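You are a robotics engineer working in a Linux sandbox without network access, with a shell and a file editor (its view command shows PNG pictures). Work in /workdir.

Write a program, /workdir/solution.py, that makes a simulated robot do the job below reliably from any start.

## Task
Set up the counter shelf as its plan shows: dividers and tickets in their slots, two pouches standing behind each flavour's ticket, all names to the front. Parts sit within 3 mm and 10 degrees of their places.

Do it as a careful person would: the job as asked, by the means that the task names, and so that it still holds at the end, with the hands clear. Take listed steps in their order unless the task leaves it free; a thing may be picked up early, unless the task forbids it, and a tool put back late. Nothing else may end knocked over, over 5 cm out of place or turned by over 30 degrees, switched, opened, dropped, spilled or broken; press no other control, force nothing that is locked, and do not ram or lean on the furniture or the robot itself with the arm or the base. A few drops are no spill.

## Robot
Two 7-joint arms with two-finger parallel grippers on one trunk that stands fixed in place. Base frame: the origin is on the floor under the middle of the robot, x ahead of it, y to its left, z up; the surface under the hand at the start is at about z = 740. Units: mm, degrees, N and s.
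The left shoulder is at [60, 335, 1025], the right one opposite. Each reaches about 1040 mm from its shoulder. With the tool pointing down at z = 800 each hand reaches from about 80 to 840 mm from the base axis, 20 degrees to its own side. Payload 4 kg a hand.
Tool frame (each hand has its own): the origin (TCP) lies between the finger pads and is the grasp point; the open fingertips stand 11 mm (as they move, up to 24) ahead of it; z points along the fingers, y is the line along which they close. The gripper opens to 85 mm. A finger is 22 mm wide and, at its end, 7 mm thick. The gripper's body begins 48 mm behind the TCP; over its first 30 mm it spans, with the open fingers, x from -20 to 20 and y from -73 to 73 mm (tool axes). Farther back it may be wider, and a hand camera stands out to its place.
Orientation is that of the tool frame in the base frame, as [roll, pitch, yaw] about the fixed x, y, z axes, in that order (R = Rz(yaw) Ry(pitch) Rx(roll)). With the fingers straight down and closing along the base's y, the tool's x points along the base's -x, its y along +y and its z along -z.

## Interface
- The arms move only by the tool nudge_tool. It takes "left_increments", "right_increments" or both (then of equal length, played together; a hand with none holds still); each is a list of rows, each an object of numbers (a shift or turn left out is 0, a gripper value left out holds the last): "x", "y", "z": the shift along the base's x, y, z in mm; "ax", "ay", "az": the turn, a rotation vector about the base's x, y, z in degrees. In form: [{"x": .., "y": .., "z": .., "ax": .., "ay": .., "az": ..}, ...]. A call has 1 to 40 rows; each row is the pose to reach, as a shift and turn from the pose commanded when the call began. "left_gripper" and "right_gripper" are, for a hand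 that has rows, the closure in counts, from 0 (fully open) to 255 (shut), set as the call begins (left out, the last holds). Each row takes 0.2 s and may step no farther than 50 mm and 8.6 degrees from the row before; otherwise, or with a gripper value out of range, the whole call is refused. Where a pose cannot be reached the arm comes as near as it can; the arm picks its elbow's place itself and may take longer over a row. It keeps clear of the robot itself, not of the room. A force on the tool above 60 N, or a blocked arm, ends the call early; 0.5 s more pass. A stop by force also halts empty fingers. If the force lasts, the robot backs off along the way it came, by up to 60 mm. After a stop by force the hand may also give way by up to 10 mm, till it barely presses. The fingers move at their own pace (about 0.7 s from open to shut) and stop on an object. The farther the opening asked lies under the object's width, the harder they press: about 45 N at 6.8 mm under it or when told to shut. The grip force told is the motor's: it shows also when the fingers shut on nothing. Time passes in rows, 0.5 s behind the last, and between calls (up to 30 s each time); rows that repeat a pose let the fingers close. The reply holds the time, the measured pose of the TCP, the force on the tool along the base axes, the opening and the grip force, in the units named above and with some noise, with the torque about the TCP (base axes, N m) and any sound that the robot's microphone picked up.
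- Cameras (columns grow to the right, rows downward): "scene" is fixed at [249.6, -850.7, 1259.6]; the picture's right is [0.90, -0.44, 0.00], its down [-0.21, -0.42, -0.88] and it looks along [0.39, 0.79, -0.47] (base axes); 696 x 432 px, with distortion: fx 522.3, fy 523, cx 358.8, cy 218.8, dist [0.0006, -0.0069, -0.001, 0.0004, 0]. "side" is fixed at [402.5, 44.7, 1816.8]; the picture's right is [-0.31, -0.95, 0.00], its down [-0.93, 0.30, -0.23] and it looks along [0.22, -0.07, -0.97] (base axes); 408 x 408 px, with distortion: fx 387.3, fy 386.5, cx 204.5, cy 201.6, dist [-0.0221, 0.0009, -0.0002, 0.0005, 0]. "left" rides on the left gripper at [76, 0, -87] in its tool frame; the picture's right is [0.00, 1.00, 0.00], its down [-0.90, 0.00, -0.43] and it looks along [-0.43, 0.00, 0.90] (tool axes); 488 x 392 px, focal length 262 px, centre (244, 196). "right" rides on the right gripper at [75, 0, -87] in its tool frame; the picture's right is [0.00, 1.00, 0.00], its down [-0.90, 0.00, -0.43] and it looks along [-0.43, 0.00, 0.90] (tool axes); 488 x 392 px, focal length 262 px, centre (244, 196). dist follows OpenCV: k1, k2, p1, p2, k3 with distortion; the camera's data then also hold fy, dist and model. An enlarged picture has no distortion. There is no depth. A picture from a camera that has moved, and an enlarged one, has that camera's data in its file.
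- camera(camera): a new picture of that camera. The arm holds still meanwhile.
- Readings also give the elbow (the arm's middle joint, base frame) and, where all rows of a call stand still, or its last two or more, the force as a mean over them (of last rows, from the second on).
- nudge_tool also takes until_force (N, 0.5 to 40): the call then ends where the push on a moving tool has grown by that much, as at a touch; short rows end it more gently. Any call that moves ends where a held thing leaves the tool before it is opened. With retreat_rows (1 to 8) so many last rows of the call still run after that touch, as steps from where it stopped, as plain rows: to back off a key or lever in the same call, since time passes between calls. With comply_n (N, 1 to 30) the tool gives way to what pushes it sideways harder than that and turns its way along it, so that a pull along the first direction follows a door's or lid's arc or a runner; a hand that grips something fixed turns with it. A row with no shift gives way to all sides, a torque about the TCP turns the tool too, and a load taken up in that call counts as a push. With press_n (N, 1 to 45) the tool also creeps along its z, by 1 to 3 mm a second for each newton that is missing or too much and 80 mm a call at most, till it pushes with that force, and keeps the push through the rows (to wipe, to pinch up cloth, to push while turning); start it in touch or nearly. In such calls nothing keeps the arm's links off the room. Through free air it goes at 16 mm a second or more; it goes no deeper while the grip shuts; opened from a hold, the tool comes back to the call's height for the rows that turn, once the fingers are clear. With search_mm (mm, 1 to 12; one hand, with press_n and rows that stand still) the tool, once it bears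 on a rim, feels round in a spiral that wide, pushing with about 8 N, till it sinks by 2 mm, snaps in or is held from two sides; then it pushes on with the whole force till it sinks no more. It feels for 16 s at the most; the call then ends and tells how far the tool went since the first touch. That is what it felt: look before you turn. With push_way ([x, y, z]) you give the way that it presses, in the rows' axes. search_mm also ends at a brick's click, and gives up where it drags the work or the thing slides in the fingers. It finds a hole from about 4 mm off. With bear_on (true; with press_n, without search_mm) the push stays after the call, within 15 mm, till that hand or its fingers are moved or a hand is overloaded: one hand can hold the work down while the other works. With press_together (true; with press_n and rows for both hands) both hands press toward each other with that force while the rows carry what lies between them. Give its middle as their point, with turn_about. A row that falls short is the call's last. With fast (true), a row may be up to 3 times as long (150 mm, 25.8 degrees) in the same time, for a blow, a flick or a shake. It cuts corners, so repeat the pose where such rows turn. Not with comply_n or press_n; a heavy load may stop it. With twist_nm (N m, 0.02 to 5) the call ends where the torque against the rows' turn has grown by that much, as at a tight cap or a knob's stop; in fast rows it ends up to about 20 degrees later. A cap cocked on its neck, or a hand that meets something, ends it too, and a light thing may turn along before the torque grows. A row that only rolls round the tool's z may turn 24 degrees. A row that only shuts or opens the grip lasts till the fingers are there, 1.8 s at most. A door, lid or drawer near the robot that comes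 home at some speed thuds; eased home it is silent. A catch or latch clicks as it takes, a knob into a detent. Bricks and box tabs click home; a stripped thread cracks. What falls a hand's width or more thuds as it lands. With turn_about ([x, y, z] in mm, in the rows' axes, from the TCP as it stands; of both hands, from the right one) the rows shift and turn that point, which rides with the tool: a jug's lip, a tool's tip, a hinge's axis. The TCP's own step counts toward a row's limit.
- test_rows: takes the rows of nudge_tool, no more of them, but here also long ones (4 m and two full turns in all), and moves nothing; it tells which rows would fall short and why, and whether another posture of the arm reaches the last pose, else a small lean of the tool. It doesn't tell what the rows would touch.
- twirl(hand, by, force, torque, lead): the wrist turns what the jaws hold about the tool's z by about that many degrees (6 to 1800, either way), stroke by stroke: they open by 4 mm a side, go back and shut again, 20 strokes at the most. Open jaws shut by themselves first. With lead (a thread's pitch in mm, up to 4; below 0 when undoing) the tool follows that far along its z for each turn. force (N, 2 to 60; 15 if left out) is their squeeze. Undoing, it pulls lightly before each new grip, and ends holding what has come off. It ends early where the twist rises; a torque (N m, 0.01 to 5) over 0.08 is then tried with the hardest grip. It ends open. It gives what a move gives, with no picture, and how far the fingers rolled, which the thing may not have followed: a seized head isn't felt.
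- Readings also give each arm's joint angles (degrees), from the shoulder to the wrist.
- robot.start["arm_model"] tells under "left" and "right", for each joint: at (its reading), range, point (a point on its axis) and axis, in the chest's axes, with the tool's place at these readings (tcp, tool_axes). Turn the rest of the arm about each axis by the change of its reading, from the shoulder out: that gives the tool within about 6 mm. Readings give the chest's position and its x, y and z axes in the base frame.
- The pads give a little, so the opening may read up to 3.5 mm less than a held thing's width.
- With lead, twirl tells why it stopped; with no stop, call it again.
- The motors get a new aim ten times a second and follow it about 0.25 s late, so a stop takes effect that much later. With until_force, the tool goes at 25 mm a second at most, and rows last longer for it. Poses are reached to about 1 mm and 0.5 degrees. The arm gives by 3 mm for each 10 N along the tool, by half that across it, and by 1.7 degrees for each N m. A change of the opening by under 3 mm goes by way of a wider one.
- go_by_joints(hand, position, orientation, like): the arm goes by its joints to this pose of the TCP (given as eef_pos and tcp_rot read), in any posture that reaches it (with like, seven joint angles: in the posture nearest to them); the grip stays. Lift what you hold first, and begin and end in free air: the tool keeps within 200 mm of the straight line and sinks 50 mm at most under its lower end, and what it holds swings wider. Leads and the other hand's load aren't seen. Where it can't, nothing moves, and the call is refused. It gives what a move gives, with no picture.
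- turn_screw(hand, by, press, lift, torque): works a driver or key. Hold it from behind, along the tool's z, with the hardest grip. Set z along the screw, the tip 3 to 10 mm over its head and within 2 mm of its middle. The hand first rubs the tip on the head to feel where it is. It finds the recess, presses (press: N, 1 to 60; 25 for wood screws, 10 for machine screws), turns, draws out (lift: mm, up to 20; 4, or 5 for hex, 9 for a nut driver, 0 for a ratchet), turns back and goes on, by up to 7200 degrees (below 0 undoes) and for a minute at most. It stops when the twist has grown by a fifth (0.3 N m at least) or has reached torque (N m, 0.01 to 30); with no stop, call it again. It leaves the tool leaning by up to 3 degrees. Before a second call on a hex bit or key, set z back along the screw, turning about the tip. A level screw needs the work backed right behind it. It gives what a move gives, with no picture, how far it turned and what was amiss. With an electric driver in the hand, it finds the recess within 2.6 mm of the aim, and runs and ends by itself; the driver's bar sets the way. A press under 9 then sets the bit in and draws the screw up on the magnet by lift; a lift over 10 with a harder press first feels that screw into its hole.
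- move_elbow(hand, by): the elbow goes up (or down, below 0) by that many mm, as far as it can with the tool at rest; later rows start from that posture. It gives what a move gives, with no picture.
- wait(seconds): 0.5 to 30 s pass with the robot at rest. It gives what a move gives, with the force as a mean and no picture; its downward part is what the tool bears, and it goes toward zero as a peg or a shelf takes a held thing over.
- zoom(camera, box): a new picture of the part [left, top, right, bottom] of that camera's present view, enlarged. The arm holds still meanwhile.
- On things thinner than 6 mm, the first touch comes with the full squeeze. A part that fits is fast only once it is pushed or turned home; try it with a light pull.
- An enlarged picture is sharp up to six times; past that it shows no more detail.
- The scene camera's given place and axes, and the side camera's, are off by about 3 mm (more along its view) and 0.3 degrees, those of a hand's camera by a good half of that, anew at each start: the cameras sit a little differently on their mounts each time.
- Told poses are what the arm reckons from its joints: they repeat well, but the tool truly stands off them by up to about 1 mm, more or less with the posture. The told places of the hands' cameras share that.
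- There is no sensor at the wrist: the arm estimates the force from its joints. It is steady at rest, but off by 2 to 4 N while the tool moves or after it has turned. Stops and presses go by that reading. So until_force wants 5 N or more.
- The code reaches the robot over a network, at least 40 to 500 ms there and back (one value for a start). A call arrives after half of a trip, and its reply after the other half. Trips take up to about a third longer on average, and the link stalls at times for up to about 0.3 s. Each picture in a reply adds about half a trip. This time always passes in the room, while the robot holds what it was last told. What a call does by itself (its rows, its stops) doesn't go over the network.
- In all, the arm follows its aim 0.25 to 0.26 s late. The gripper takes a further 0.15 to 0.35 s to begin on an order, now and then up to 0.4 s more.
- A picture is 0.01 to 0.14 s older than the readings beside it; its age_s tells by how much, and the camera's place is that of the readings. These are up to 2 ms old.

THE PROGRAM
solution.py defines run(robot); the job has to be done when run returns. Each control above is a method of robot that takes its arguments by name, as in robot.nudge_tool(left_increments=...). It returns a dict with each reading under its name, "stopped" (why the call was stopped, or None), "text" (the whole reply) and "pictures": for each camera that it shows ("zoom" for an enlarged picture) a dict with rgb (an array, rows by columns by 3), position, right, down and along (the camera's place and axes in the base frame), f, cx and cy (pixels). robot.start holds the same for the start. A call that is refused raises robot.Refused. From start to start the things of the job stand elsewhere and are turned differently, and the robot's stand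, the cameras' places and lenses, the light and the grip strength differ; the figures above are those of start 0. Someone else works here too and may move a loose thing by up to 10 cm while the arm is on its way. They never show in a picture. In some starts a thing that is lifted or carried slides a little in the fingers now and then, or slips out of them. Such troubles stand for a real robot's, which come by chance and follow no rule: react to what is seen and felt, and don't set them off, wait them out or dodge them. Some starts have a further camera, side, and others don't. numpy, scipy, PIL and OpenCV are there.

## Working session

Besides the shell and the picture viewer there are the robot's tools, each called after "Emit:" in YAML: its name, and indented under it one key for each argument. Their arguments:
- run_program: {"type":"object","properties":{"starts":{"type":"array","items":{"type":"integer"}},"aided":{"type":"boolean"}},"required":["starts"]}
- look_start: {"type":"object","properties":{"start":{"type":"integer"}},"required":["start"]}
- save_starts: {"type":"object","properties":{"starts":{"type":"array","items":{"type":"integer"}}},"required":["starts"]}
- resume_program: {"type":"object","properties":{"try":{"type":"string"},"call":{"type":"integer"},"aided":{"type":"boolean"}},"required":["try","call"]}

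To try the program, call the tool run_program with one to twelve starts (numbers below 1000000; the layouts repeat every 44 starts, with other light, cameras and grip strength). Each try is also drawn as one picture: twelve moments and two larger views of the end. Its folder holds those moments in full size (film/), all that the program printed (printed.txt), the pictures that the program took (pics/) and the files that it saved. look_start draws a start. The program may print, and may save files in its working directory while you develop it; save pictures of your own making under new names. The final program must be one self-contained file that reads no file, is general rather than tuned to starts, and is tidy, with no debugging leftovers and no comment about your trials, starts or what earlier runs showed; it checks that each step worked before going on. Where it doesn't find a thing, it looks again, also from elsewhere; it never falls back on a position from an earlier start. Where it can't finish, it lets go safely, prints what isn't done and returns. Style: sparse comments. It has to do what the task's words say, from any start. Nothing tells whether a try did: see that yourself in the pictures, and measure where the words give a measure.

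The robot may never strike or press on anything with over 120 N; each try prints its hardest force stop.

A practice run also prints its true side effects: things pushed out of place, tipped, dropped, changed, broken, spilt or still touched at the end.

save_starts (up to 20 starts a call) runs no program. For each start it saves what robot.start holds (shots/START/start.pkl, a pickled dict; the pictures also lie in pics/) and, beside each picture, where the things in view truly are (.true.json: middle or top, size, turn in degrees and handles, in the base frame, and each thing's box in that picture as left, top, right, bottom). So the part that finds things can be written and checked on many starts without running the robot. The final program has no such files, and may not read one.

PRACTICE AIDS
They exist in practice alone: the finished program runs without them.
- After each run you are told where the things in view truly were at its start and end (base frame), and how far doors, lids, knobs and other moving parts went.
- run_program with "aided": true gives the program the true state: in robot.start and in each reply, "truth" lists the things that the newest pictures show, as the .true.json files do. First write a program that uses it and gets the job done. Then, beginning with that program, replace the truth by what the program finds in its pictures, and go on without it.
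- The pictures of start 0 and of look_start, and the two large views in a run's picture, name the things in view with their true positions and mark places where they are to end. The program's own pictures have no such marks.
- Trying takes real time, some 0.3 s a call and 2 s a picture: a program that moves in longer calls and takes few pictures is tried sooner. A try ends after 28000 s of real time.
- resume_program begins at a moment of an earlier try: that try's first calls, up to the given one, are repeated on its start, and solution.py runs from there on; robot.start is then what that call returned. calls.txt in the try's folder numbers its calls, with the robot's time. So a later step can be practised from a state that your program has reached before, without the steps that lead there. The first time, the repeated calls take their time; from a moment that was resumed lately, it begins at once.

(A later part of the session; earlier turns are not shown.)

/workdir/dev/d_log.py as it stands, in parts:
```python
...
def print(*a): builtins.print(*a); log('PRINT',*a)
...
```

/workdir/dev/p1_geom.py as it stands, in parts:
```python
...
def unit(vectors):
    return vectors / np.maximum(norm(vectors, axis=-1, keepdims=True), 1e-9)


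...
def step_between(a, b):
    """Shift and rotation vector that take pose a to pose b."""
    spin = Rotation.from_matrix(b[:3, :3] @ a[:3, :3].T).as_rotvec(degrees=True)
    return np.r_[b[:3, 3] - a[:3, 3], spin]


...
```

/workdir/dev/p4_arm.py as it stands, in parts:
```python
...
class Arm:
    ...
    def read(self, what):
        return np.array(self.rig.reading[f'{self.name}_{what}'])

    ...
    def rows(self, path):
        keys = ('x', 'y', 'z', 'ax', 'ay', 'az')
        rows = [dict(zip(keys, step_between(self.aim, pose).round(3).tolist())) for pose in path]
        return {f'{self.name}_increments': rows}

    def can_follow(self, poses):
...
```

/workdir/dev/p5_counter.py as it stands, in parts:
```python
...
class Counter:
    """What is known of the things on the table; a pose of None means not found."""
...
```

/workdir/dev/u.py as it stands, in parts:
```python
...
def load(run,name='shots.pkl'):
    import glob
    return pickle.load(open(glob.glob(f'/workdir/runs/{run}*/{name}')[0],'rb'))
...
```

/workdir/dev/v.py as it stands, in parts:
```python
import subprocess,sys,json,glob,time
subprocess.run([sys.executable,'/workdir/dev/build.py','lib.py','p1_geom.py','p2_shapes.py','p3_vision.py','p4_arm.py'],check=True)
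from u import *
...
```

```bash
cd /workdir/runs/007_start2; head -50 log.txt | cut -c1-200; echo ...; grep -E "PICK|TRUTH|TEST|stopped|REFUSED" log.txt | tail -n +22 | cut -c1-200 | head -70; tail -32 log.txt | cut -c1-260
```

```text
    9.8 l g  [399.2, 281.8, 1138.5] q [  8 -17  22 116 -31  58 -29] F [-0.3, 2.5, -0.6] w 85.1 0.1
    19.6 r g  [399.1, -281.5, 1140.1] q [  7 -17  21 116 -31  59 -29] F [-0.7, -4.4, 0.2] w 85.1 0.0
    22.6 l n  [455.4, 315.6, 1099.0] q [ -5 -10 -11 114   7  44 -82] F [-0.2, 2.0, 0.6] w 85.1 0.2
    25.0 r n  [427.0, -306.5, 1176.9] q [  3   1  41 104 -51  89 -26] F [-1.3, -2.5, -0.6] w 85.1 0.0
    27.9 l n  [426.1, 266.5, 1174.6] q [ -5  -2  25 106 -51  82 -31] F [0.8, 3.5, 0.2] w 85.1 0.0
    30.6 r n  [455.6, -353.6, 1100.2] q [  4 -10   5 114   6  44 -74] F [1.1, -4.8, 0.6] w 85.1 0.1
    33.0 l n  [433.6, 276.2, 1142.0] q [  2 -10  19 112 -38  62 -33] F [-1.2, 2.2, 1.0] w 85.1 0.0
    35.5 r n  [433.8, -315.8, 1142.2] q [ 11  -9  34 110 -37  65 -29] F [-0.1, -4.8, -1.1] w 85.1 0.0
PLAN divider [546.  16. 766.] ('0.8', 'left', [707.0, 70.0, 754.0], [0.0, 0.0, 1.0]) 0.2s
PLAN divider [546. -20. 766.] ('0.8', 'left', [707.0, 70.0, 754.0], [0.0, 0.0, 1.0]) 0.2s
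PLAN divider [546. -56. 766.] ('0.8', 'left', [707.0, 70.0, 754.0], [0.0, 0.0, 1.0]) 0.2s
PICK divider left [546. -56. 766.] width 3.0 approach [ 17.   0. -98.]
    38.5 l n {'left_gripper': 194} [433.6, 276.2, 1141.8] q [  2 -10  19 112 -38  62 -33] F [-0.3, 1.9, 1.2] w 20.5 0.0
    42.6 l n  [532.3, -55.7, 850.8] q [ 41  46  -3  76  12  52 -50] F [-2.3, 2.6, -0.5] w 20.5 0.0
  TRUTH divider [546.0, -56.0, 766.0] -90.0 0 off [0. 0. 0.]
    43.9 l n  [537.1, -55.6, 826.6] q [ 41  48  -3  76  12  49 -50] F [-2.0, 2.5, 0.2] w 20.5 0.1
    46.1 l n {'until_force': 12} [543.4, -56.2, 791.5] q [ 41  51  -2  76  12  46 -50] F [-0.2, -0.2, -0.6] w 20.5 0.1
    47.5 l n {'left_gripper': 255} [543.5, -56.4, 792.3] q [ 41  51  -2  76  12  46 -50] F [0.2, -0.1, -1.0] w 2.7 28.6
    49.3 l n {'until_force': 15} [543.0, -55.9, 816.7] q [ 41  49  -2  75  12  49 -50] F [-0.2, 0.2, 0.2] w 2.7 29.4
    52.8 l n  [705.2, 70.1, 863.3] q [ 22  56  -4  52   8  63 -28] F [-0.8, 1.0, -0.3] w 2.7 29.5
  TRUTH divider [707.0, 70.0, 836.0] -90.0 0 off [-0.9 -0.2 -1.4]
    55.9 l n {'until_force': 10} [704.2, 70.0, 817.7] q [ 22  58  -4  55   9  58 -28] F [2.2, -1.8, 0.5] w 2.7 28.6
  TRUTH divider [707.0, 70.0, 791.0] -90.0 0 off [ 0.2 -0.  -0.8]
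    58.5 l n {'until_force': 10} [704.8, 69.8, 798.3] q [ 22  60  -4  56   9  56 -28] F [0.1, 0.8, 2.3] w 2.7 27.8
    59.9 l n {'left_gripper': 194} [704.6, 70.3, 797.2] q [ 22  60  -4  56   8  55 -28] F [-1.2, 0.7, -0.3] w 20.1 0.1
    61.9 l n  [693.5, 69.9, 856.1] q [ 22  54  -4  56   8  60 -28] F [-2.4, 1.0, -0.4] w 20.1 0.2
  TRUTH divider [707.0, 70.0, 772.0] -90.0 0 off [-0.4  0.2 -0.4]
    66.2 l n  [434.1, 275.4, 1140.7] q [-18  -9   3 112 -42  64 -30] F [0.7, 0.5, 0.2] w 20.1 0.0
PLAN divider [546.  16. 766.] ('0.9', 'right', [707.0, -20.0, 754.0], [0.0, 0.0, 1.0]) 0.2s
PLAN divider [546. -20. 766.] ('1.0', 'right', [707.0, -20.0, 754.0], [0.0, 0.0, 1.0]) 0.2s
PICK divider right [546.  16. 766.] width 3.0 approach [ 17.   0. -98.]
    68.8 r n {'right_gripper': 194} [433.6, -315.6, 1142.1] q [ 11  -9  34 110 -37  65 -29] F [-0.6, -3.1, -1.8] w 20.1 0.0
    72.8 r n  [532.9, 15.9, 850.4] q [ 45  43  10  82  -1  48 -38] F [-0.2, -5.1, -0.7] w 20.1 0.0
  TRUTH divider [546.0, 16.0, 766.0] -90.0 0 off [0. 0. 0.]
    74.2 r n  [537.2, 16.1, 826.1] q [ 44  45  10  83  -1  45 -37] F [0.6, -5.9, 0.9] w 20.1 0.1
    76.4 r n {'until_force': 12} [543.4, 15.5, 791.6] q [ 44  48  10  83  -1  41 -38] F [0.4, 0.1, -0.3] w 20.1 0.1
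    77.8 r n {'right_gripper': 255} [543.4, 15.7, 791.6] q [ 44  48  10  83  -1  41 -38] F [0.0, 0.7, -0.8] w 2.7 28.5
    79.6 r n {'until_force': 15} [543.6, 15.8, 816.9] q [ 44  46  10  82  -1  44 -37] F [-1.2, 0.1, -0.1] w 2.7 29.3
    82.7 r n  [704.5, -19.9, 862.8] q [ 30  59   9  45  -3  68 -26] F [-0.8, 0.8, -0.9] w 2.7 28.9
  TRUTH divider [707.0, -21.0, 838.0] -90.0 0 off [-0.2 -1.   1.1]
    85.7 r n {'until_force': 10} [704.4, -19.9, 818.0] q [ 30  62   8  47  -3  62 -26] F [-0.1, 0.8, 1.4] w 2.7 29.1
  TRUTH divider [707.0, -21.0, 792.0] -90.0 0 off [ 0.1 -1.2 -0.1]
    88.4 r n {'until_force': 10} [704.6, -19.3, 797.6] q [ 30  63   8  49  -3  60 -26] F [0.6, 2.9, 1.3] w 2.7 28.9
    90.0 r n {'right_gripper': 194} [704.0, -20.3, 797.1] q [ 30  63   8  49  -3  60 -26] F [-0.5, -0.1, -0.3] w 20.1 0.1
    92.0 r n  [693.8, -20.1, 856.1] q [ 31  58   8  49  -3  65 -26] F [-1.4, -1.3, -1.5] w 20.1 0.0
  TRUTH divider [707.0, -20.0, 772.0] -90.0 0 off [-0.2 -0.8  0.3]
    96.2 r n  [432.9, -315.6, 1142.7] q [ -5  -8  22 110 -39  67 -26] F [-0.4, 1.6, -2.6] w 20.1 0.1
PLAN divider [546. -21. 766.] ('0.6', 'right', [707.0, -110.0, 754.0], [0.0, 0.0, 1.0]) 0.2s
PICK divider right [546. -21. 766.] width 3.0 approach [   9.    0. -100.]
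    97.7 r n {'right_gripper': 194} [433.1, -315.6, 1142.5] q [ -5  -8  22 110 -39  67 -26] F [-0.6, 1.5, -2.4] w 20.1 0.1
...
  TRUTH ratlami sev ticket [522.0, 94.0, 766.0] -90.0 0 off [0. 0. 0.]
  TRUTH ratlami sev ticket [642.0, 26.0, 837.0] -90.0 0 off [ 0.2  0.4 -0.1]
  TRUTH ratlami sev ticket [642.0, 25.0, 792.0] -90.0 0 off [ 0.3 -0.   0.2]
  TRUTH ratlami sev ticket [642.0, 25.0, 772.0] -90.0 0 off [-0.1 -0.   0.3]
PICK gathiya ticket right [ 570. -136.  766.] width 3.0 approach [  -0.   -0. -100.]
  TRUTH gathiya ticket [570.0, -136.0, 766.0] -90.0 0 off [0. 0. 0.]
  TRUTH gathiya ticket [642.0, -65.0, 837.0] -90.0 0 off [0.1 0.4 0.3]
  TRUTH gathiya ticket [641.0, -65.0, 792.0] -90.0 0 off [-0.4 -0.2  0.6]
  TRUTH gathiya ticket [642.0, -65.0, 772.0] -90.0 0 off [-0.3  0.   0.4]
PICK pudina mix ticket right [570.  94. 766.] width 3.0 approach [  -9.   -0. -100.]
  TRUTH pudina mix ticket [570.0, 94.0, 766.0] -90.0 0 off [0. 0. 0.]
  TRUTH pudina mix ticket [641.0, -156.0, 837.0] -90.0 0 off [-0.8 -0.9 -0.1]
  TRUTH pudina mix ticket [642.0, -155.0, 792.0] -90.0 0 off [-0.  -0.3 -0. ]
  TRUTH pudina mix ticket [642.0, -155.0, 772.0] -90.0 0 off [-0.  -0.2 -0. ]
PICK aloo sev pouch right [ 676.  -391.   795.8] width 68.0 approach [ -0.  42. -91.]
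  TRUTH aloo sev pouch [676.0, -391.0, 796.0] -80.0 0 off [0.  0.  0.2]
  TRUTH aloo sev pouch [728.0, 114.0, 872.0] -91.0 0 off [ 1.5 -1.   0.9]
  TRUTH aloo sev pouch [728.0, 114.0, 827.0] -91.0 0 off [ 1.1 -1.3  0.7]
  TRUTH aloo sev pouch [728.0, 114.0, 806.0] -90.0 0 off [ 1.1 -1.1  0.5]
PICK ratlami sev pouch left [698.  254.  796.8] width 68.0 approach [ -0.  26. -97.]
  TRUTH ratlami sev pouch [698.0, 254.0, 797.0] -100.0 0 off [0.  0.  0.2]
  TRUTH ratlami sev pouch [727.0, 25.0, 871.0] -90.0 0 off [ 0.1 -0.4  0. ]
  TRUTH ratlami sev pouch [727.0, 25.0, 826.0] -90.0 0 off [ 0.3  0.5 -0.4]
  TRUTH ratlami sev pouch [727.0, 26.0, 807.0] -90.0 0 off [-0.1  0.6 -0.3]
PICK gathiya pouch right [ 673.  -289.   796.2] width 8.0 approach [-34.  -0. -94.]
  TRUTH gathiya pouch [673.0, -289.0, 796.0] 84.0 0 off [ 0.   0.  -0.2]
    TEST right hand would fall short: row 9, 10 (row 9: joint 4 at its end (1 is at the shoulder); short by 18.0 mm and 214.0 degrees; another posture of the arm reaches the last pose)
    TEST right hand would fall short: row 9 (row 9: joint 4 at its end (1 is at the shoulder); short by 19.0 mm and 222.0 degrees; another posture of the arm reaches the last pose)
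    TEST right hand would fall short: row 9 (row 9: joint 4 at its end (1 is at the shoulder); short by 18.0 mm and 225.0 degrees; another posture of the arm reaches the last pose)
    TEST right hand would fall short: row 9 (row 9: joint 4 at its end (1 is at the shoulder); short by 50.0 mm and 190.0 degrees; another posture of the arm reaches the last pose)
    TEST right hand would fall short: row 9 (row 9: joint 4 at its end (1 is at the shoulder); short by 50.0 mm and 190.0 degrees; another posture of the arm reaches the last pose)
    TEST right hand would fall short: row 9 (row 9: joint 4 at its end (1 is at the shoulder); short by 50.0 mm and 190.0 degrees; another posture of the arm reaches the last pose)
    TEST right hand would fall short: row 9, 10 (row 9: joint 4 at its end (1 is at the shoulder); short by 50.0 mm and 191.0 degrees; another posture of the arm reaches the last pose)
    TEST right hand would fall short: row 9 (row 9: joint 4 at its end (1 is at the shoulder); short by 51.0 mm and 198.0 degrees; another posture of the arm reaches the last pose)
    TEST right hand would fall short: row 9, 10 (row 9: joint 4, 6 at its end (1 is at the shoulder); short by 50.0 mm and 196.0 degrees; another posture of the arm reaches the last pose)
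  TRUTH gathiya pouch [599.0, -259.0, 763.0] 60.0 87 off [-74.   30.  -33.2]
PICK gathiya pouch right [ 599.2 -259.1  763. ] width 63.5 approach [ -0. -87. -50.]
  TRUTH gathiya pouch [599.0, -259.0, 763.0] 60.0 87 off [-0.2  0.1 -0. ]
  TRUTH gathiya pouch [408.0, 148.0, 857.0] -140.0 174 off [-0.1 -1.9 -0.4]
  TRUTH gathiya pouch [408.0, 148.0, 812.0] -140.0 174 off [ 0.1 -1.7 -0.1]
  TRUTH gathiya pouch [437.0, 207.0, 750.0] 13.0 100 off [ 29.   57.1 -42.2]
    TEST right hand would fall short: row 11, 12 (row 11: joint 6 at its end (1 is at the shoulder); short by 26.0 mm and 178.0 degrees; another posture of the arm reaches the last pose)
    TEST right hand would fall short: row 11, 12 (row 11: joint 6 at its end (1 is at the shoulder); short by 25.0 mm and 180.0 degrees; another posture of the arm reaches the last pose)
    TEST right hand would fall short: row 11, 12 (row 11: joint 6 at its end (1 is at the shoulder); short by 25.0 mm and 181.0 degrees; another posture of the arm reaches the last pose)
    TEST right hand would fall short: row 11, 12 (row 11: joint 6 at its end (1 is at the shoulder); short by 24.0 mm and 182.0 degrees; another posture of the arm reaches the last pose)
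    TEST right hand would fall short: row 11, 12 (row 11: joint 6 at its end (1 is at the shoulder); short by 23.0 mm and 183.0 degrees; another posture of the arm reaches the last pose)
    TEST right hand would fall short: row 11, 12 (row 11: joint 6 at its end (1 is at the shoulder); short by 23.0 mm and 184.0 degrees; another posture of the arm reaches the last pose)
    TEST right hand would fall short: row 12, 13 (row 12: joint 6 at its end (1 is at the shoulder); short by 16.0 mm and 160.0 degrees; another posture of the arm reaches the last pose)
    TEST right hand would fall short: row 12, 13 (row 12: joint 6 at its end (1 is at the shoulder); short by 16.0 mm and 160.0 degrees; another posture of the arm reaches the last pose)
    TEST right hand would fall short: row 12, 13 (row 12: joint 6 at its end (1 is at the shoulder); short by 16.0 mm and 160.0 degrees; another posture of the arm reaches the last pose)
    TEST right hand would fall short: row 12, 13 (row 12: joint 6 at its end (1 is at the shoulder); short by 16.0 mm and 160.0 degrees; another posture of the arm reaches the last pose)
    TEST right hand would fall short: row 12, 13 (row 12: joint 6 at its end (1 is at the shoulder); short by 16.0 mm and 160.0 degrees; another posture of the arm reaches the last pose)
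    TEST right hand would fall short: row 12, 13 (row 12: joint 6 at its end (1 is at the shoulder); short by 16.0 mm and 160.0 degrees; another posture of the arm reaches the last pose)
  TRUTH gathiya pouch [408.0, 148.0, 812.0] -140.0 174 off [ 0.1 -1.7 -0.1]
    375.1 r n {'until_force': 7} [417.4, 142.1, 807.3] q [ 16  75 -32  58 -26  75 121] F [-1.9, -0.4, 3.1] w 62.7 12.5
    376.7 r n {'right_gripper': 29} [417.4, 142.4, 806.4] q [ 16  75 -32  58 -26  75 121] F [-1.8, -0.5, 0.2] w 76.0 0.0 heard: thud
    378.7 r n  [456.8, 108.6, 836.4] q [ 13  74 -31  52 -24  83 120] F [-1.2, -0.2, -2.1] w 76.0 0.0
  TRUTH gathiya pouch [437.0, 207.0, 750.0] 13.0 100 off [ 29.   57.1 -42.2]
    TEST right hand would fall short: row 11, 12 (row 11: joint 6 at its end (1 is at the shoulder); short by 26.0 mm and 178.0 degrees; another posture of the arm reaches the last pose)
    TEST right hand would fall short: row 11, 12 (row 11: joint 6 at its end (1 is at the shoulder); short by 25.0 mm and 180.0 degrees; another posture of the arm reaches the last pose)
    TEST right hand would fall short: row 11, 12 (row 11: joint 6 at its end (1 is at the shoulder); short by 25.0 mm and 181.0 degrees; another posture of the arm reaches the last pose)
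    TEST right hand would fall short: row 11, 12 (row 11: joint 6 at its end (1 is at the shoulder); short by 24.0 mm and 182.0 degrees; another posture of the arm reaches the last pose)
    TEST right hand would fall short: row 11, 12 (row 11: joint 6 at its end (1 is at the shoulder); short by 23.0 mm and 183.0 degrees; another posture of the arm reaches the last pose)
    TEST right hand would fall short: row 11, 12 (row 11: joint 6 at its end (1 is at the shoulder); short by 23.0 mm and 184.0 degrees; another posture of the arm reaches the last pose)
    TEST right hand would fall short: row 12, 13 (row 12: joint 6 at its end (1 is at the shoulder); short by 16.0 mm and 160.0 degrees; another posture of the arm reaches the last pose)
    TEST right hand would fall short: row 12, 13 (row 12: joint 6 at its end (1 is at the shoulder); short by 16.0 mm and 160.0 degrees; another posture of the arm reaches the last pose)
    TEST right hand would fall short: row 12, 13 (row 12: joint 6 at its end (1 is at the shoulder); short by 16.0 mm and 160.0 degrees; another posture of the arm reaches the last pose)
    TEST right hand would fall short: row 12, 13 (row 12: joint 6 at its end (1 is at the shoulder); short by 16.0 mm and 160.0 degrees; another posture of the arm reaches the last pose)
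    TEST right hand would fall short: row 12, 13 (row 12: joint 6 at its end (1 is at the shoulder); short by 16.0 mm and 160.0 degrees; another posture of the arm reaches the last pose)
    TEST right hand would fall short: row 12, 13 (row 12: joint 6 at its end (1 is at the shoulder); short by 16.0 mm and 160.0 degrees; another posture of the arm reaches the last pose)
PRINT Traceback (most recent call last):
  File "solution.py", line 1083, in run
    _S['job']=job=Job(_Robot(robot)); job.run()
                                      ~~~~~~~^^
  File "solution.py", line 1022, in run
    self.travel(arm, self.lookout(arm))
    ~~~~~~~~~~~^^^^^^^^^^^^^^^^^^^^^^^^
  File "solution.py", line 960, in travel
    arm.go(*self.planner.route(arm, target), mm=28 if arm.load else 40)
            ~~~~~~~~~~~~~~~~~~^^^^^^^^^^^^^
  File "solution.py", line 948, in route
    raise Setback(f'no way for the {arm.name} hand')
<run_path>.Setback: no way for the right hand

PRINT real 605 cpu 11 pics 91
```

View /workdir/runs/007_start2/film.png

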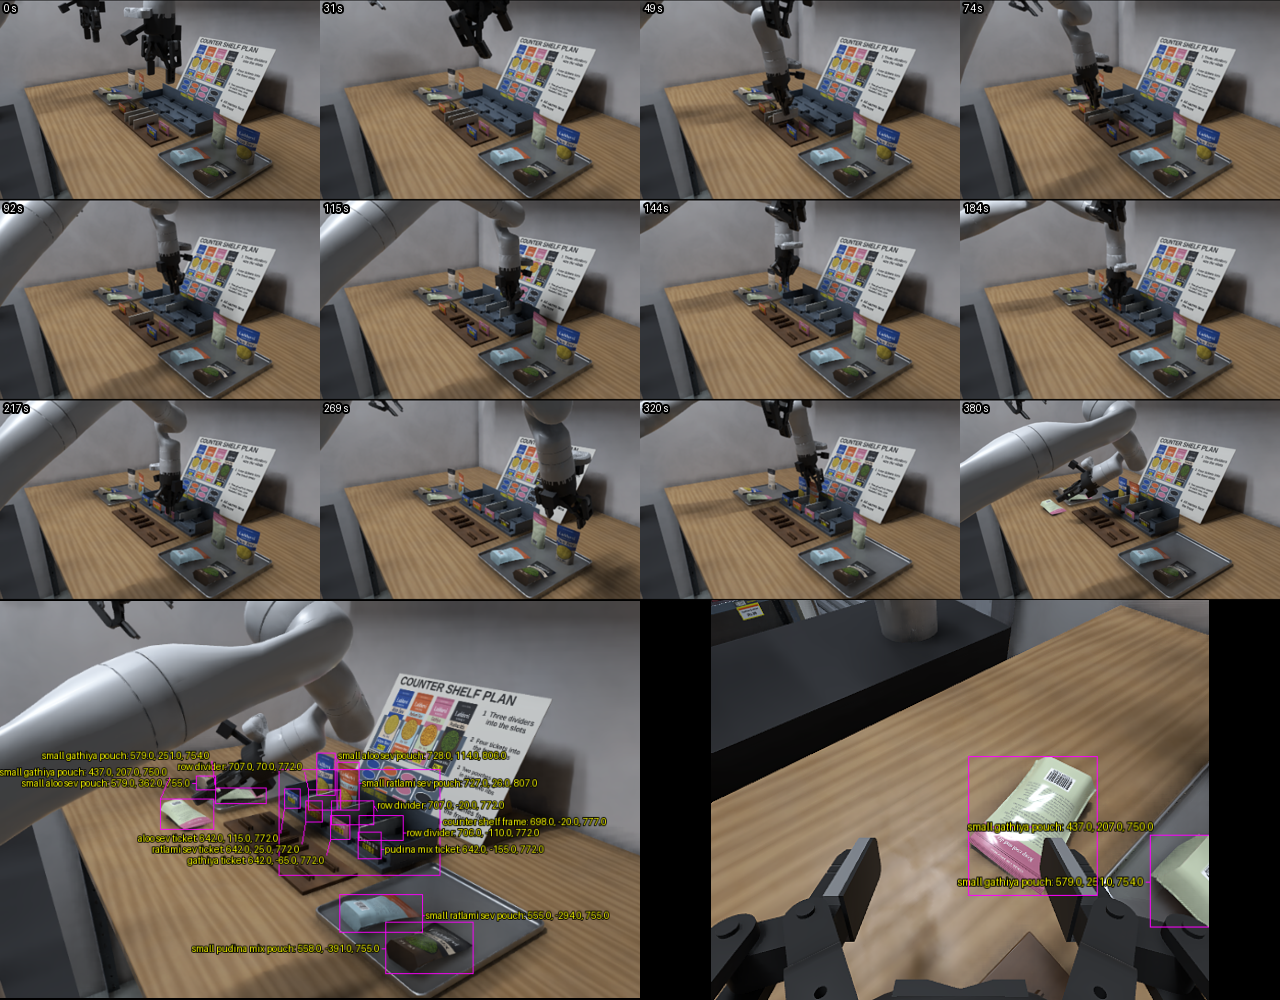

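```bash
cd /workdir/dev && python3 - <<'E'
s=open('p4_arm.py').read()
s=s.replace("""        keys = ('x', 'y', 'z', 'ax', 'ay', 'az')
        rows = [dict(zip(keys, step_between(self.aim, pose).round(3).tolist())) for pose in path]
        return {f'{self.name}_increments': rows}
""","""        rows, spin = [], np.zeros(3)
        for pose in path:
            step = step_between(self.aim, pose)
            if norm(step[3:] - spin) > 180:
                step[3:] -= 360 * unit(step[3:])
            spin = step[3:]
            rows.append(dict(zip(('x', 'y', 'z', 'ax', 'ay', 'az'), step.round(3).tolist())))
        return {f'{self.name}_increments': rows}
""")
open('p4_arm.py','w').write(s)
E
cat > d_only.py <<'E'
Counter.places=lambda self,_o=Counter.places:[p for p in _o(self) if 'pouch' in p.name]
E
python3 build.py ../solution.py p1_geom.py p2_shapes.py p3_vision.py p4_arm.py p5_counter.py p6_job.py d_log.py d_true.py d_only.py
python3 -c "
import json
for s in range(32):
    t=json.load(open(f'/workdir/shots/{s}/pics/000_scene.true.json'))['things'];print(s,t[0]['centre'][:2],t[0]['yaw'],len(t),end=' | ')
"
```

```text
0 [698.0, -70.0] -90.0 16 | 1 [648.0, -120.0] -90.0 16 | 2 [698.0, -20.0] -90.0 16 | 3 [648.0, -120.0] -90.0 16 | 4 [648.0, 30.0] -90.0 16 | 5 [698.0, -20.0] -90.0 16 | 6 [648.0, 80.0] -90.0 16 | 7 [698.0, -70.0] -90.0 16 | 8 [748.0, -120.0] -90.0 16 | 9 [648.0, 80.0] -90.0 16 | 10 [748.0, -20.0] -90.0 16 | 11 [742.0, 75.0] -91.0 16 | 12 [693.0, -31.0] -89.0 16 | 13 [648.0, 30.0] -90.0 16 | 14 [648.0, -70.0] -90.0 16 | 15 [748.0, -20.0] -90.0 16 | 16 [748.0, -70.0] -90.0 16 | 17 [748.0, -20.0] -90.0 16 | 18 [748.0, -70.0] -90.0 16 | 19 [648.0, 80.0] -90.0 16 | 20 [691.0, -75.0] -90.0 16 | 21 [698.0, -20.0] -90.0 16 | 22 [696.0, -25.0] -90.0 16 | 23 [698.0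, -20.0] -90.0 16 | 24 [648.0, -70.0] -90.0 16 | 25 [698.0, -20.0] -90.0 16 | 26 [698.0, 30.0] -90.0 16 | 27 [698.0, -20.0] -90.0 16 | 28 [698.0, -20.0] -90.0 16 | 29 [698.0, 80.0] -90.0 16 | 30 [698.0, -20.0] -90.0 16 | 31 [698.0, -20.0] -90.0 16 | 
```

Emit:
run_program:
  starts: [1,3,7]
  aided: true

```text
start 1: the program ran to its end; ended at 176 s after 116 calls; force stops 0; side effects: none; picture: runs/008_start1/film.png
truly, at the start (base frame, mm): counter shelf frame middle [648.0, -120.0, 777.0], turned -90.0 degrees; row divider middle [496.0, -84.0, 766.0], turned -90.0 degrees; row divider middle [496.0, -120.0, 766.0], turned -90.0 degrees; row divider middle [496.0, -156.0, 766.0], turned -90.0 degrees; aloo sev ticket middle [472.0, -235.0, 766.0], turned -90.0 degrees; small aloo sev pouch middle [529.0, 262.0, 755.0], turned -86.0 degrees; small aloo sev pouch middle [639.0, -498.0, 796.0], turned -87.0 degrees; ratlami sev ticket middle [472.0, -5.0, 766.0], turned -90.0 degrees; small ratlami sev pouch middle [531.0, -388.0, 755.0], turned 80.0 degrees; small ratlami sev pouch middle [648.0, 154.0, 797.0], turned -100.0 degrees; gathiya ticket middle [520.0, -235.0, 766.0], turned -90.0 degrees; small gathiya pouch middle [529.0, 151.0, 754.0], turned 87.0 degrees; small gathiya pouch middle [648.0, -397.0, 796.0], turned 77.0 degrees; pudina mix ticket middle [520.0, -5.0, 766.0], turned -90.0 degrees; small pudina mix pouch middle [522.0, -485.0, 755.0], turned -92.0 degrees; small pudina mix pouch middle [648.0, 232.0, 796.0], turned -9.0 degrees
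truly, at the end (base frame, mm): counter shelf frame middle [648.0, -120.0, 777.0], turned -90.0 degrees; row divider middle [496.0, -84.0, 766.0], turned -90.0 degrees; row divider middle [496.0, -120.0, 766.0], turned -90.0 degrees; row divider middle [496.0, -156.0, 766.0], turned -90.0 degrees; aloo sev ticket middle [472.0, -235.0, 766.0], turned -90.0 degrees; small aloo sev pouch middle [529.0, 262.0, 755.0], turned -86.0 degrees; small aloo sev pouch middle [676.0, 16.0, 806.0], turned -92.0 degrees; ratlami sev ticket middle [472.0, -5.0, 766.0], turned -90.0 degrees; small ratlami sev pouch middle [531.0, -388.0, 755.0], turned 80.0 degrees; small ratlami sev pouch middle [678.0, -74.0, 807.0], turned -91.0 degrees; gathiya ticket middle [520.0, -235.0, 766.0], turned -90.0 degrees; small gathiya pouch middle [529.0, 151.0, 754.0], turned 87.0 degrees; small gathiya pouch middle [674.0, -164.0, 806.0], turned -85.0 degrees; pudina mix ticket middle [520.0, -5.0, 766.0], turned -90.0 degrees; small pudina mix pouch middle [522.0, -485.0, 755.0], turned -92.0 degrees; small pudina mix pouch middle [677.0, -254.0, 806.0], turned -90.0 degrees
Traceback (most recent call last):
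  File "solution.py", line 1088, in run
    _S['job']=job=Job(_Robot(robot)); job.run()
                                      ~~~~~~~^^
  File "solution.py", line 1017, in run
    carry = min(filter(None, (self.planner.carry(t, todo[0].pose) for t in spare)), key=lambda c: c.cost)
ValueError: min() iterable argument is empty

real 257 cpu 7 pics 42

start 3: the program ran to its end; ended at 386 s after 218 calls; force stops 0; side effects: none; picture: runs/008_start3/film.png
truly, at the start (base frame, mm): counter shelf frame middle [648.0, -120.0, 777.0], turned -90.0 degrees; row divider middle [487.0, -100.0, 766.0], turned -92.0 degrees; row divider middle [486.0, -136.0, 766.0], turned -92.0 degrees; row divider middle [484.0, -172.0, 766.0], turned -92.0 degrees; aloo sev ticket middle [457.0, -250.0, 766.0], turned -92.0 degrees; small aloo sev pouch middle [529.0, 262.0, 755.0], turned -86.0 degrees; small aloo sev pouch middle [655.0, -496.0, 796.0], turned -87.0 degrees; ratlami sev ticket middle [466.0, -20.0, 766.0], turned -92.0 degrees; small ratlami sev pouch middle [546.0, -387.0, 755.0], turned 80.0 degrees; small ratlami sev pouch middle [648.0, 154.0, 797.0], turned -100.0 degrees; gathiya ticket middle [505.0, -252.0, 766.0], turned -92.0 degrees; small gathiya pouch middle [529.0, 151.0, 754.0], turned 87.0 degrees; small gathiya pouch middle [663.0, -395.0, 796.0], turned 77.0 degrees; pudina mix ticket middle [514.0, -22.0, 766.0], turned -92.0 degrees; small pudina mix pouch middle [538.0, -483.0, 755.0], turned -92.0 degrees; small pudina mix pouch middle [638.0, 269.0, 796.0], turned -113.0 degrees
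truly, at the end (base frame, mm): counter shelf frame middle [648.0, -120.0, 777.0], turned -90.0 degrees; row divider middle [487.0, -100.0, 766.0], turned -92.0 degrees; row divider middle [486.0, -136.0, 766.0], turned -92.0 degrees; row divider middle [484.0, -172.0, 766.0], turned -92.0 degrees; aloo sev ticket middle [457.0, -250.0, 766.0], turned -92.0 degrees; small aloo sev pouch middle [628.0, 14.0, 806.0], turned -90.0 degrees; small aloo sev pouch middle [677.0, 16.0, 806.0], turned -90.0 degrees; ratlami sev ticket middle [466.0, -20.0, 766.0], turned -92.0 degrees; small ratlami sev pouch middle [546.0, -386.0, 755.0], turned 81.0 degrees; small ratlami sev pouch middle [677.0, -75.0, 807.0], turned -90.0 degrees; gathiya ticket middle [505.0, -252.0, 766.0], turned -92.0 degrees; small gathiya pouch middle [529.0, 151.0, 754.0], turned 87.0 degrees; small gathiya pouch middle [675.0, -165.0, 806.0], turned -84.0 degrees; pudina mix ticket middle [514.0, -22.0, 766.0], turned -92.0 degrees; small pudina mix pouch middle [580.0, -453.0, 755.0], turned -99.0 degrees; small pudina mix pouch middle [677.0, -256.0, 806.0], turned -93.0 degrees
right hand: stopped in row 10 (right hand): the held thing left the tool; the commanded pose is now the measured one
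right hand: stopped in row 9 (right hand): the held thing left the tool; the commanded pose is now the measured one
Traceback (most recent call last):
  File "solution.py", line 1088, in run
    _S['job']=job=Job(_Robot(robot)); job.run()
                                      ~~~~~~~^^
  File "solution.py", line 1017, in run
    carry = min(filter(None, (self.planner.carry(t, todo[0].pose) for t in spare)), key=lambda c: c.cost)
ValueError: min() iterable argument is empty

real 536 cpu 13 pics 72

start 7: the program ran to its end; ended at 644 s after 519 calls; force stops 0; side effects: none; picture: runs/008_start7/film.png
truly, at the start (base frame, mm): counter shelf frame middle [698.0, -70.0, 777.0], turned -90.0 degrees; row divider middle [542.0, -46.0, 766.0], turned -93.0 degrees; row divider middle [541.0, -82.0, 766.0], turned -93.0 degrees; row divider middle [539.0, -118.0, 766.0], turned -93.0 degrees; aloo sev ticket middle [511.0, -196.0, 766.0], turned -93.0 degrees; small aloo sev pouch middle [579.0, 312.0, 755.0], turned -86.0 degrees; small aloo sev pouch middle [697.0, -443.0, 796.0], turned -77.0 degrees; ratlami sev ticket middle [522.0, 34.0, 766.0], turned -93.0 degrees; small ratlami sev pouch middle [571.0, -355.0, 755.0], turned 91.0 degrees; small ratlami sev pouch middle [698.0, 204.0, 797.0], turned -100.0 degrees; gathiya ticket middle [559.0, -198.0, 766.0], turned -93.0 degrees; small gathiya pouch middle [579.0, 201.0, 754.0], turned 87.0 degrees; small gathiya pouch middle [688.0, -343.0, 796.0], turned 87.0 degrees; pudina mix ticket middle [570.0, 32.0, 766.0], turned -93.0 degrees; small pudina mix pouch middle [580.0, -452.0, 755.0], turned -81.0 degrees; small pudina mix pouch middle [697.0, 307.0, 796.0], turned 96.0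 degrees
truly, at the end (base frame, mm): counter shelf frame middle [698.0, -70.0, 777.0], turned -90.0 degrees; row divider middle [542.0, -46.0, 766.0], turned -93.0 degrees; row divider middle [541.0, -82.0, 766.0], turned -93.0 degrees; row divider middle [539.0, -118.0, 766.0], turned -93.0 degrees; aloo sev ticket middle [511.0, -196.0, 766.0], turned -93.0 degrees; small aloo sev pouch middle [678.0, 65.0, 806.0], turned -90.0 degrees; small aloo sev pouch middle [728.0, 65.0, 806.0], turned -90.0 degrees; ratlami sev ticket middle [522.0, 34.0, 766.0], turned -93.0 degrees; small ratlami sev pouch middle [680.0, -26.0, 807.0], turned -91.0 degrees; small ratlami sev pouch middle [728.0, -24.0, 807.0], turned -90.0 degrees; gathiya ticket middle [559.0, -198.0, 766.0], turned -93.0 degrees; small gathiya pouch middle [679.0, -114.0, 806.0], turned -86.0 degrees; small gathiya pouch middle [730.0, -117.0, 806.0], turned -89.0 degrees; pudina mix ticket middle [570.0, 32.0, 766.0], turned -93.0 degrees; small pudina mix pouch middle [349.0, 191.0, 792.0], turned 26.0 degrees; small pudina mix pouch middle [728.0, -205.0, 806.0], turned -90.0 degrees
no hold on the pudina mix pouch
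no hold on the pudina mix pouch
no way for the right hand
no way for the right hand
no way for the right hand
no way for the right hand
no way for the right hand
no way for the right hand
no way for the right hand
no way for the right hand
no way for the right hand
no way for the right hand
real 983 cpu 24 pics 132
```

```bash
cd /workdir/runs; ls; for d in 008* 009* 010*; do echo == $d; grep -E "PICK|TRUTH|TEST|stopped|REFUSED|heard|PRINT" $d/log.txt | awk '!/TEST/||!t++' | cut -c1-170; done
```

```text
003_start0
004_start4
005_start4
006_start4
007_start2
008_start1
008_start3
008_start7
== 008_start1
PICK aloo sev pouch right [ 639.  -498.   795.8] width 68.0 approach [ -0.  26. -97.]
  TRUTH aloo sev pouch [639.0, -498.0, 796.0] -87.0 0 off [0.  0.  0.2]
  TRUTH aloo sev pouch [676.0, 15.0, 871.0] -93.0 1 off [-0.6 -0.4  0. ]
  TRUTH aloo sev pouch [676.0, 16.0, 826.0] -93.0 1 off [-0.8  0.6 -0.4]
  TRUTH aloo sev pouch [676.0, 16.0, 806.0] -92.0 0 off [-0.8  0.8 -0.8]
PICK ratlami sev pouch right [648.  154.  796.8] width 8.0 approach [-50.  -0. -87.]
  TRUTH ratlami sev pouch [648.0, 154.0, 797.0] -100.0 0 off [0.  0.  0.2]
  TRUTH ratlami sev pouch [677.0, -75.0, 872.0] -90.0 1 off [0.6 1.  1.3]
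  TRUTH ratlami sev pouch [677.0, -74.0, 826.0] -90.0 1 off [0.1 1.1 0.2]
  TRUTH ratlami sev pouch [678.0, -74.0, 807.0] -91.0 0 off [0.5 0.7 0.8]
PICK gathiya pouch right [ 648.  -397.   796.2] width 8.0 approach [  -0.   -0. -100.]
  TRUTH gathiya pouch [648.0, -397.0, 796.0] 77.0 0 off [ 0.   0.  -0.2]
  TRUTH gathiya pouch [674.0, -163.0, 871.0] -85.0 0 off [-2.4  1.9  0. ]
  TRUTH gathiya pouch [675.0, -164.0, 826.0] -85.0 0 off [-2.1  1.4 -0.3]
  TRUTH gathiya pouch [674.0, -164.0, 806.0] -85.0 0 off [-2.8  1.   0. ]
PICK pudina mix pouch left [648.  232.  796.2] width 64.4 approach [ -0.  82. -57.]
  TRUTH pudina mix pouch [648.0, 232.0, 796.0] -9.0 0 off [ 0.   0.  -0.2]
  TRUTH pudina mix pouch [677.0, -254.0, 871.0] -90.0 0 off [-0.1  0.9 -0.5]
  TRUTH pudina mix pouch [677.0, -254.0, 826.0] -90.0 0 off [-0.   0.8 -0.4]
  TRUTH pudina mix pouch [677.0, -254.0, 806.0] -90.0 0 off [ 0.5  1.2 -0.3]
PRINT Traceback (most recent call last):
PRINT real 257 cpu 7 pics 42
== 008_start3
PICK aloo sev pouch right [ 655.  -496.   795.8] width 68.0 approach [ -0.  17. -98.]
  TRUTH aloo sev pouch [655.0, -496.0, 796.0] -87.0 0 off [0.  0.  0.2]
  TRUTH aloo sev pouch [677.0, 15.0, 871.0] -90.0 0 off [ 0.4 -0.  -0. ]
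  TRUTH aloo sev pouch [678.0, 15.0, 826.0] -90.0 0 off [0.9 0.4 0.3]
  TRUTH aloo sev pouch [677.0, 16.0, 806.0] -90.0 0 off [ 0.3  0.2 -0.6]
PICK ratlami sev pouch left [648.  154.  796.8] width 68.0 approach [ -0.  26. -97.]
  TRUTH ratlami sev pouch [648.0, 154.0, 797.0] -100.0 0 off [0.  0.  0.2]
  TRUTH ratlami sev pouch [676.0, -75.0, 871.0] -90.0 0 off [-0.6 -0.2  0. ]
  TRUTH ratlami sev pouch [677.0, -75.0, 825.0] -90.0 0 off [ 0.1  0.  -1.3]
  TRUTH ratlami sev pouch [677.0, -75.0, 807.0] -90.0 0 off [ 0.   0.1 -0.5]
PICK gathiya pouch right [ 663.  -395.   796.2] width 8.0 approach [  -0.   -0. -100.]
  TRUTH gathiya pouch [663.0, -395.0, 796.0] 77.0 0 off [ 0.   0.  -0.2]
  TRUTH gathiya pouch [675.0, -165.0, 871.0] -84.0 0 off [-1.3  0.3 -0.2]
  TRUTH gathiya pouch [675.0, -165.0, 826.0] -84.0 0 off [-1.7  0.3 -0.1]
  TRUTH gathiya pouch [675.0, -165.0, 806.0] -84.0 0 off [-1.5 -0.2 -0.2]
PICK pudina mix pouch right [638.  269.  796.2] width 8.0 approach [-50.  -0. -87.]
  TRUTH pudina mix pouch [638.0, 269.0, 796.0] -113.0 0 off [ 0.   0.  -0.2]
    175.8 r n  [638.1, 184.3, 1030.7] q [ 39  51  12  38 -28  69  42] F [0.7, -1.3, -0.3] w 3.1 0.0 heard: thud
PRINT right hand: stopped in row 10 (right hand): the held thing left the tool; the commanded pose is now the measured one
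  TRUTH pudina mix pouch [641.0, 150.0, 755.0] -175.0 97 off [   3.  -119.   -41.2]
PICK pudina mix pouch right [ 538.2 -483.   755. ] width 61.9 approach [ -0.  94. -34.]
  TRUTH pudina mix pouch [538.0, -483.0, 755.0] -92.0 97 off [-0.2  0.   0. ]
PRINT right hand: stopped in row 9 (right hand): the held thing left the tool; the commanded pose is now the measured one
  TRUTH pudina mix pouch [580.0, -453.0, 755.0] -99.0 97 off [41.8 30.   0. ]
PICK pudina mix pouch left [641.  149.8 755. ] width 61.9 approach [ -0.  98. -17.]
  TRUTH pudina mix pouch [641.0, 150.0, 755.0] -175.0 97 off [-0.   0.2  0. ]
  TRUTH pudina mix pouch [356.0, -292.0, 816.0] -30.0 99 off [-1.5 -2.   0.2]
  TRUTH pudina mix pouch [356.0, -292.0, 771.0] -30.0 99 off [-2.1 -2.1  0.2]
  TRUTH pudina mix pouch [356.0, -293.0, 751.0] -31.0 97 off [-2.  -2.8  0.1]
PICK pudina mix pouch left [ 356.1 -292.8  751. ] width 61.9 approach [ -0.  94. -34.]
  TRUTH pudina mix pouch [356.0, -293.0, 751.0] -31.0 97 off [-0.1 -0.2  0. ]
  TRUTH pudina mix pouch [678.0, -255.0, 872.0] -93.0 0 off [ 0.8 -0.   0.5]
  TRUTH pudina mix pouch [678.0, -255.0, 827.0] -93.0 0 off [ 1.1 -0.2  0.7]
  TRUTH pudina mix pouch [677.0, -256.0, 806.0] -93.0 0 off [ 0.  -0.9  0.8]
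PICK aloo sev pouch left [528.8 262.  755. ] width 61.9 approach [ -0.  94. -34.]
  TRUTH aloo sev pouch [529.0, 262.0, 755.0] -86.0 98 off [ 0.2  0.  -0. ]
  TRUTH aloo sev pouch [297.0, -381.0, 859.0] 151.0 0 off [-0.6 -1.1  1.6]
  TRUTH aloo sev pouch [297.0, -381.0, 814.0] 151.0 0 off [-1.1 -0.7  1.8]
  TRUTH aloo sev pouch [298.0, -381.0, 792.0] 151.0 0 off [-0.2 -1.1  0.7]
PICK aloo sev pouch left [ 298.  -381.   791.8] width 68.0 approach [ -0.  42. -91.]
  TRUTH aloo sev pouch [298.0, -381.0, 792.0] 151.0 0 off [0.  0.  0.2]
  TRUTH aloo sev pouch [628.0, 15.0, 872.0] -90.0 0 off [-0.4 -0.6  0.5]
  TRUTH aloo sev pouch [628.0, 14.0, 827.0] -90.0 0 off [-0.3 -0.9  0.8]
  TRUTH aloo sev pouch [628.0, 14.0, 806.0] -90.0 0 off [-0.1 -0.5 -0.1]
PRINT Traceback (most recent call last):
PRINT real 536 cpu 13 pics 72
== 008_start7
PICK aloo sev pouch right [ 697.  -443.   795.8] width 68.0 approach [ -0.  42. -91.]
  TRUTH aloo sev pouch [697.0, -443.0, 796.0] -77.0 0 off [0.  0.  0.2]
  TRUTH aloo sev pouch [728.0, 65.0, 872.0] -90.0 0 off [ 1.6 -0.5  0.5]
  TRUTH aloo sev pouch [729.0, 65.0, 827.0] -90.0 0 off [ 2.  -0.   1.2]
  TRUTH aloo sev pouch [728.0, 65.0, 806.0] -90.0 0 off [ 1.3 -0.1 -0.2]
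PICK ratlami sev pouch left [698.  204.  796.8] width 68.0 approach [ -0.  34. -94.]
  TRUTH ratlami sev pouch [698.0, 204.0, 797.0] -100.0 0 off [0.  0.  0.2]
  TRUTH ratlami sev pouch [728.0, -25.0, 870.0] -90.0 0 off [ 0.9  0.6 -1.2]
  TRUTH ratlami sev pouch [728.0, -24.0, 825.0] -90.0 0 off [ 1.1  0.6 -1.1]
  TRUTH ratlami sev pouch [728.0, -24.0, 807.0] -90.0 0 off [ 1.1  0.9 -0.3]
PICK gathiya pouch right [ 688.  -343.   796.2] width 8.0 approach [-34.  -0. -94.]
  TRUTH gathiya pouch [688.0, -343.0, 796.0] 87.0 0 off [ 0.   0.  -0.2]
  TRUTH gathiya pouch [729.0, -116.0, 872.0] -89.0 2 off [ 2.2 -1.2  0.4]
  TRUTH gathiya pouch [729.0, -117.0, 828.0] -89.0 2 off [ 2.4 -1.8  2. ]
  TRUTH gathiya pouch [730.0, -117.0, 806.0] -89.0 0 off [ 3.2 -2.4  0.1]
PICK pudina mix pouch left [697.  307.  796.2] width 68.0 approach [  -0.   -0. -100.]
  TRUTH pudina mix pouch [697.0, 307.0, 796.0] 96.0 0 off [ 0.   0.  -0.2]
  TRUTH pudina mix pouch [407.0, 9.0, 857.0] -30.0 0 off [-1.1 -0.6  0.1]
  TRUTH pudina mix pouch [407.0, 10.0, 812.0] -30.0 0 off [-0.8  0.  -0.1]
  TRUTH pudina mix pouch [407.0, 9.0, 792.0] -30.0 0 off [-1.  -0.9 -0.1]
PICK pudina mix pouch right [407.    9.  792.2] width 8.0 approach [-17.  -0. -98.]
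  TRUTH pudina mix pouch [407.0, 9.0, 792.0] -30.0 0 off [ 0.   0.  -0.2]
PRINT no hold on the pudina mix pouch
PICK pudina mix pouch right [407.    9.  792.2] width 8.0 approach [-17.  -0. -98.]
  TRUTH pudina mix pouch [407.0, 9.0, 792.0] -31.0 0 off [ 0.   0.  -0.2]
PRINT no hold on the pudina mix pouch
PICK pudina mix pouch right [407.   10.  792.2] width 8.0 approach [-17.  -0. -98.]
  TRUTH pudina mix pouch [407.0, 10.0, 792.0] -32.0 0 off [ 0.   0.  -0.2]
  TRUTH pudina mix pouch [728.0, -205.0, 872.0] -91.0 1 off [ 1.2 -0.1  1.5]
  TRUTH pudina mix pouch [728.0, -205.0, 827.0] -91.0 1 off [1.1 0.  0.4]
  TRUTH pudina mix pouch [728.0, -205.0, 806.0] -90.0 0 off [ 0.9 -0.4  0.5]
PICK aloo sev pouch left [578.8 312.  755. ] width 61.9 approach [ -0.  97. -26.]
  TRUTH aloo sev pouch [579.0, 312.0, 755.0] -86.0 98 off [ 0.2  0.  -0. ]
  TRUTH aloo sev pouch [348.0, -330.0, 858.0] 152.0 1 off [-0.3 -0.1  0.8]
  TRUTH aloo sev pouch [348.0, -330.0, 813.0] 152.0 0 off [0.3 0.4 1.4]
  TRUTH aloo sev pouch [348.0, -329.0, 792.0] 151.0 0 off [-0.5  1.1  0.3]
PICK aloo sev pouch left [ 348.  -329.   791.8] width 68.0 approach [ -0.  34. -94.]
  TRUTH aloo sev pouch [348.0, -329.0, 792.0] 151.0 0 off [0.  0.  0.2]
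  TRUTH aloo sev pouch [679.0, 65.0, 871.0] -90.0 0 off [ 1.   0.  -0.1]
  TRUTH aloo sev pouch [679.0, 65.0, 826.0] -90.0 0 off [ 0.5  0.5 -0.2]
  TRUTH aloo sev pouch [678.0, 65.0, 806.0] -90.0 0 off [-0.1  0.3 -0.6]
PICK ratlami sev pouch right [ 570.8 -355.   755. ] width 61.9 approach [ -0. -94. -34.]
  TRUTH ratlami sev pouch [571.0, -355.0, 755.0] 91.0 98 off [ 0.2  0.  -0. ]
  TRUTH ratlami sev pouch [350.0, 190.0, 860.0] -125.0 2 off [ 1.6 -0.1  3.1]
  TRUTH ratlami sev pouch [349.0, 190.0, 815.0] -125.0 2 off [ 1.1 -0.2  2.9]
  TRUTH ratlami sev pouch [348.0, 191.0, 793.0] -125.0 0 off [-0.   1.1  2.1]
PICK ratlami sev pouch right [348.  191.  792.8] width 68.0 approach [ -0.  17. -98.]
  TRUTH ratlami sev pouch [348.0, 191.0, 793.0] -125.0 0 off [0.  0.  0.2]
    TEST right hand would fall short: row 2, 3, 4 (row 2: the arm would meet the other arm; short by 196.0 mm and 17.0 degrees; another posture of the arm reaches the las
  TRUTH ratlami sev pouch [679.0, -25.0, 871.0] -87.0 2 off [ 0.7  0.  -0.3]
  TRUTH ratlami sev pouch [679.0, -25.0, 826.0] -87.0 2 off [ 0.9  0.2 -0.1]
  TRUTH ratlami sev pouch [680.0, -26.0, 807.0] -91.0 0 off [ 1.1 -0.9 -0.3]
PICK gathiya pouch left [579.2 201.  754. ] width 61.9 approach [ -0. -97. -26.]
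  TRUTH gathiya pouch [579.0, 201.0, 754.0] 87.0 100 off [-0.2  0.   0. ]
  TRUTH gathiya pouch [348.0, -330.0, 857.0] -29.0 0 off [ 0.  -0.1 -0.3]
  TRUTH gathiya pouch [348.0, -330.0, 811.0] -29.0 0 off [ 0.2 -0.  -0.8]
  TRUTH gathiya pouch [347.0, -330.0, 792.0] -29.0 0 off [-0.8 -0.1 -0.7]
PICK gathiya pouch right [ 347.  -330.   792.2] width 8.0 approach [-17.  -0. -98.]
  TRUTH gathiya pouch [347.0, -330.0, 792.0] -29.0 0 off [ 0.   0.  -0.2]
  TRUTH gathiya pouch [679.0, -114.0, 873.0] -85.0 1 off [0.3 1.5 2.4]
  TRUTH gathiya pouch [678.0, -114.0, 829.0] -85.0 1 off [-0.3  1.5  2.5]
  TRUTH gathiya pouch [679.0, -114.0, 806.0] -86.0 0 off [0.3 0.8 1.2]
PICK pudina mix pouch right [ 580.2 -452.   755. ] width 61.9 approach [ -0.  97. -26.]
  TRUTH pudina mix pouch [580.0, -452.0, 755.0] -81.0 97 off [-0.2 -0.   0. ]
  TRUTH pudina mix pouch [348.0, 192.0, 857.0] 26.0 1 off [ 0.6  1.6 -0. ]
  TRUTH pudina mix pouch [349.0, 192.0, 812.0] 26.0 1 off [ 0.8  1.7 -0.3]
  TRUTH pudina mix pouch [349.0, 191.0, 792.0] 26.0 0 off [ 1.1  0.7 -0.2]
PICK pudina mix pouch right [349.  191.  792.2] width 8.0 approach [  -0.   -0. -100.]
PRINT no way for the right hand
PICK pudina mix pouch right [349.  191.  792.2] width 8.0 approach [  -0.   -0. -100.]
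PRINT no way for the right hand
PICK pudina mix pouch right [349.  191.  792.2] width 8.0 approach [  -0.   -0. -100.]
PRINT no way for the right hand
PICK pudina mix pouch right [349.  191.  792.2] width 8.0 approach [  -0.   -0. -100.]
PRINT no way for the right hand
PICK pudina mix pouch right [349.  191.  792.2] width 8.0 approach [  -0.   -0. -100.]
PRINT no way for the right hand
PICK pudina mix pouch right [349.  191.  792.2] width 8.0 approach [  -0.   -0. -100.]
PRINT no way for the right hand
PICK pudina mix pouch right [349.  191.  792.2] width 8.0 approach [  -0.   -0. -100.]
PRINT no way for the right hand
PICK pudina mix pouch right [349.  191.  792.2] width 8.0 approach [  -0.   -0. -100.]
PRINT no way for the right hand
PICK pudina mix pouch right [349.  191.  792.2] width 8.0 approach [  -0.   -0. -100.]
PRINT no way for the right hand
PICK pudina mix pouch right [349.  191.  792.2] width 8.0 approach [  -0.   -0. -100.]
PRINT no way for the right hand
PRINT real 983 cpu 24 pics 132
== 009*
== 010*grep: 009*/log.txt: No such file or directory
grep: 010*/log.txt: No such file or directory
```

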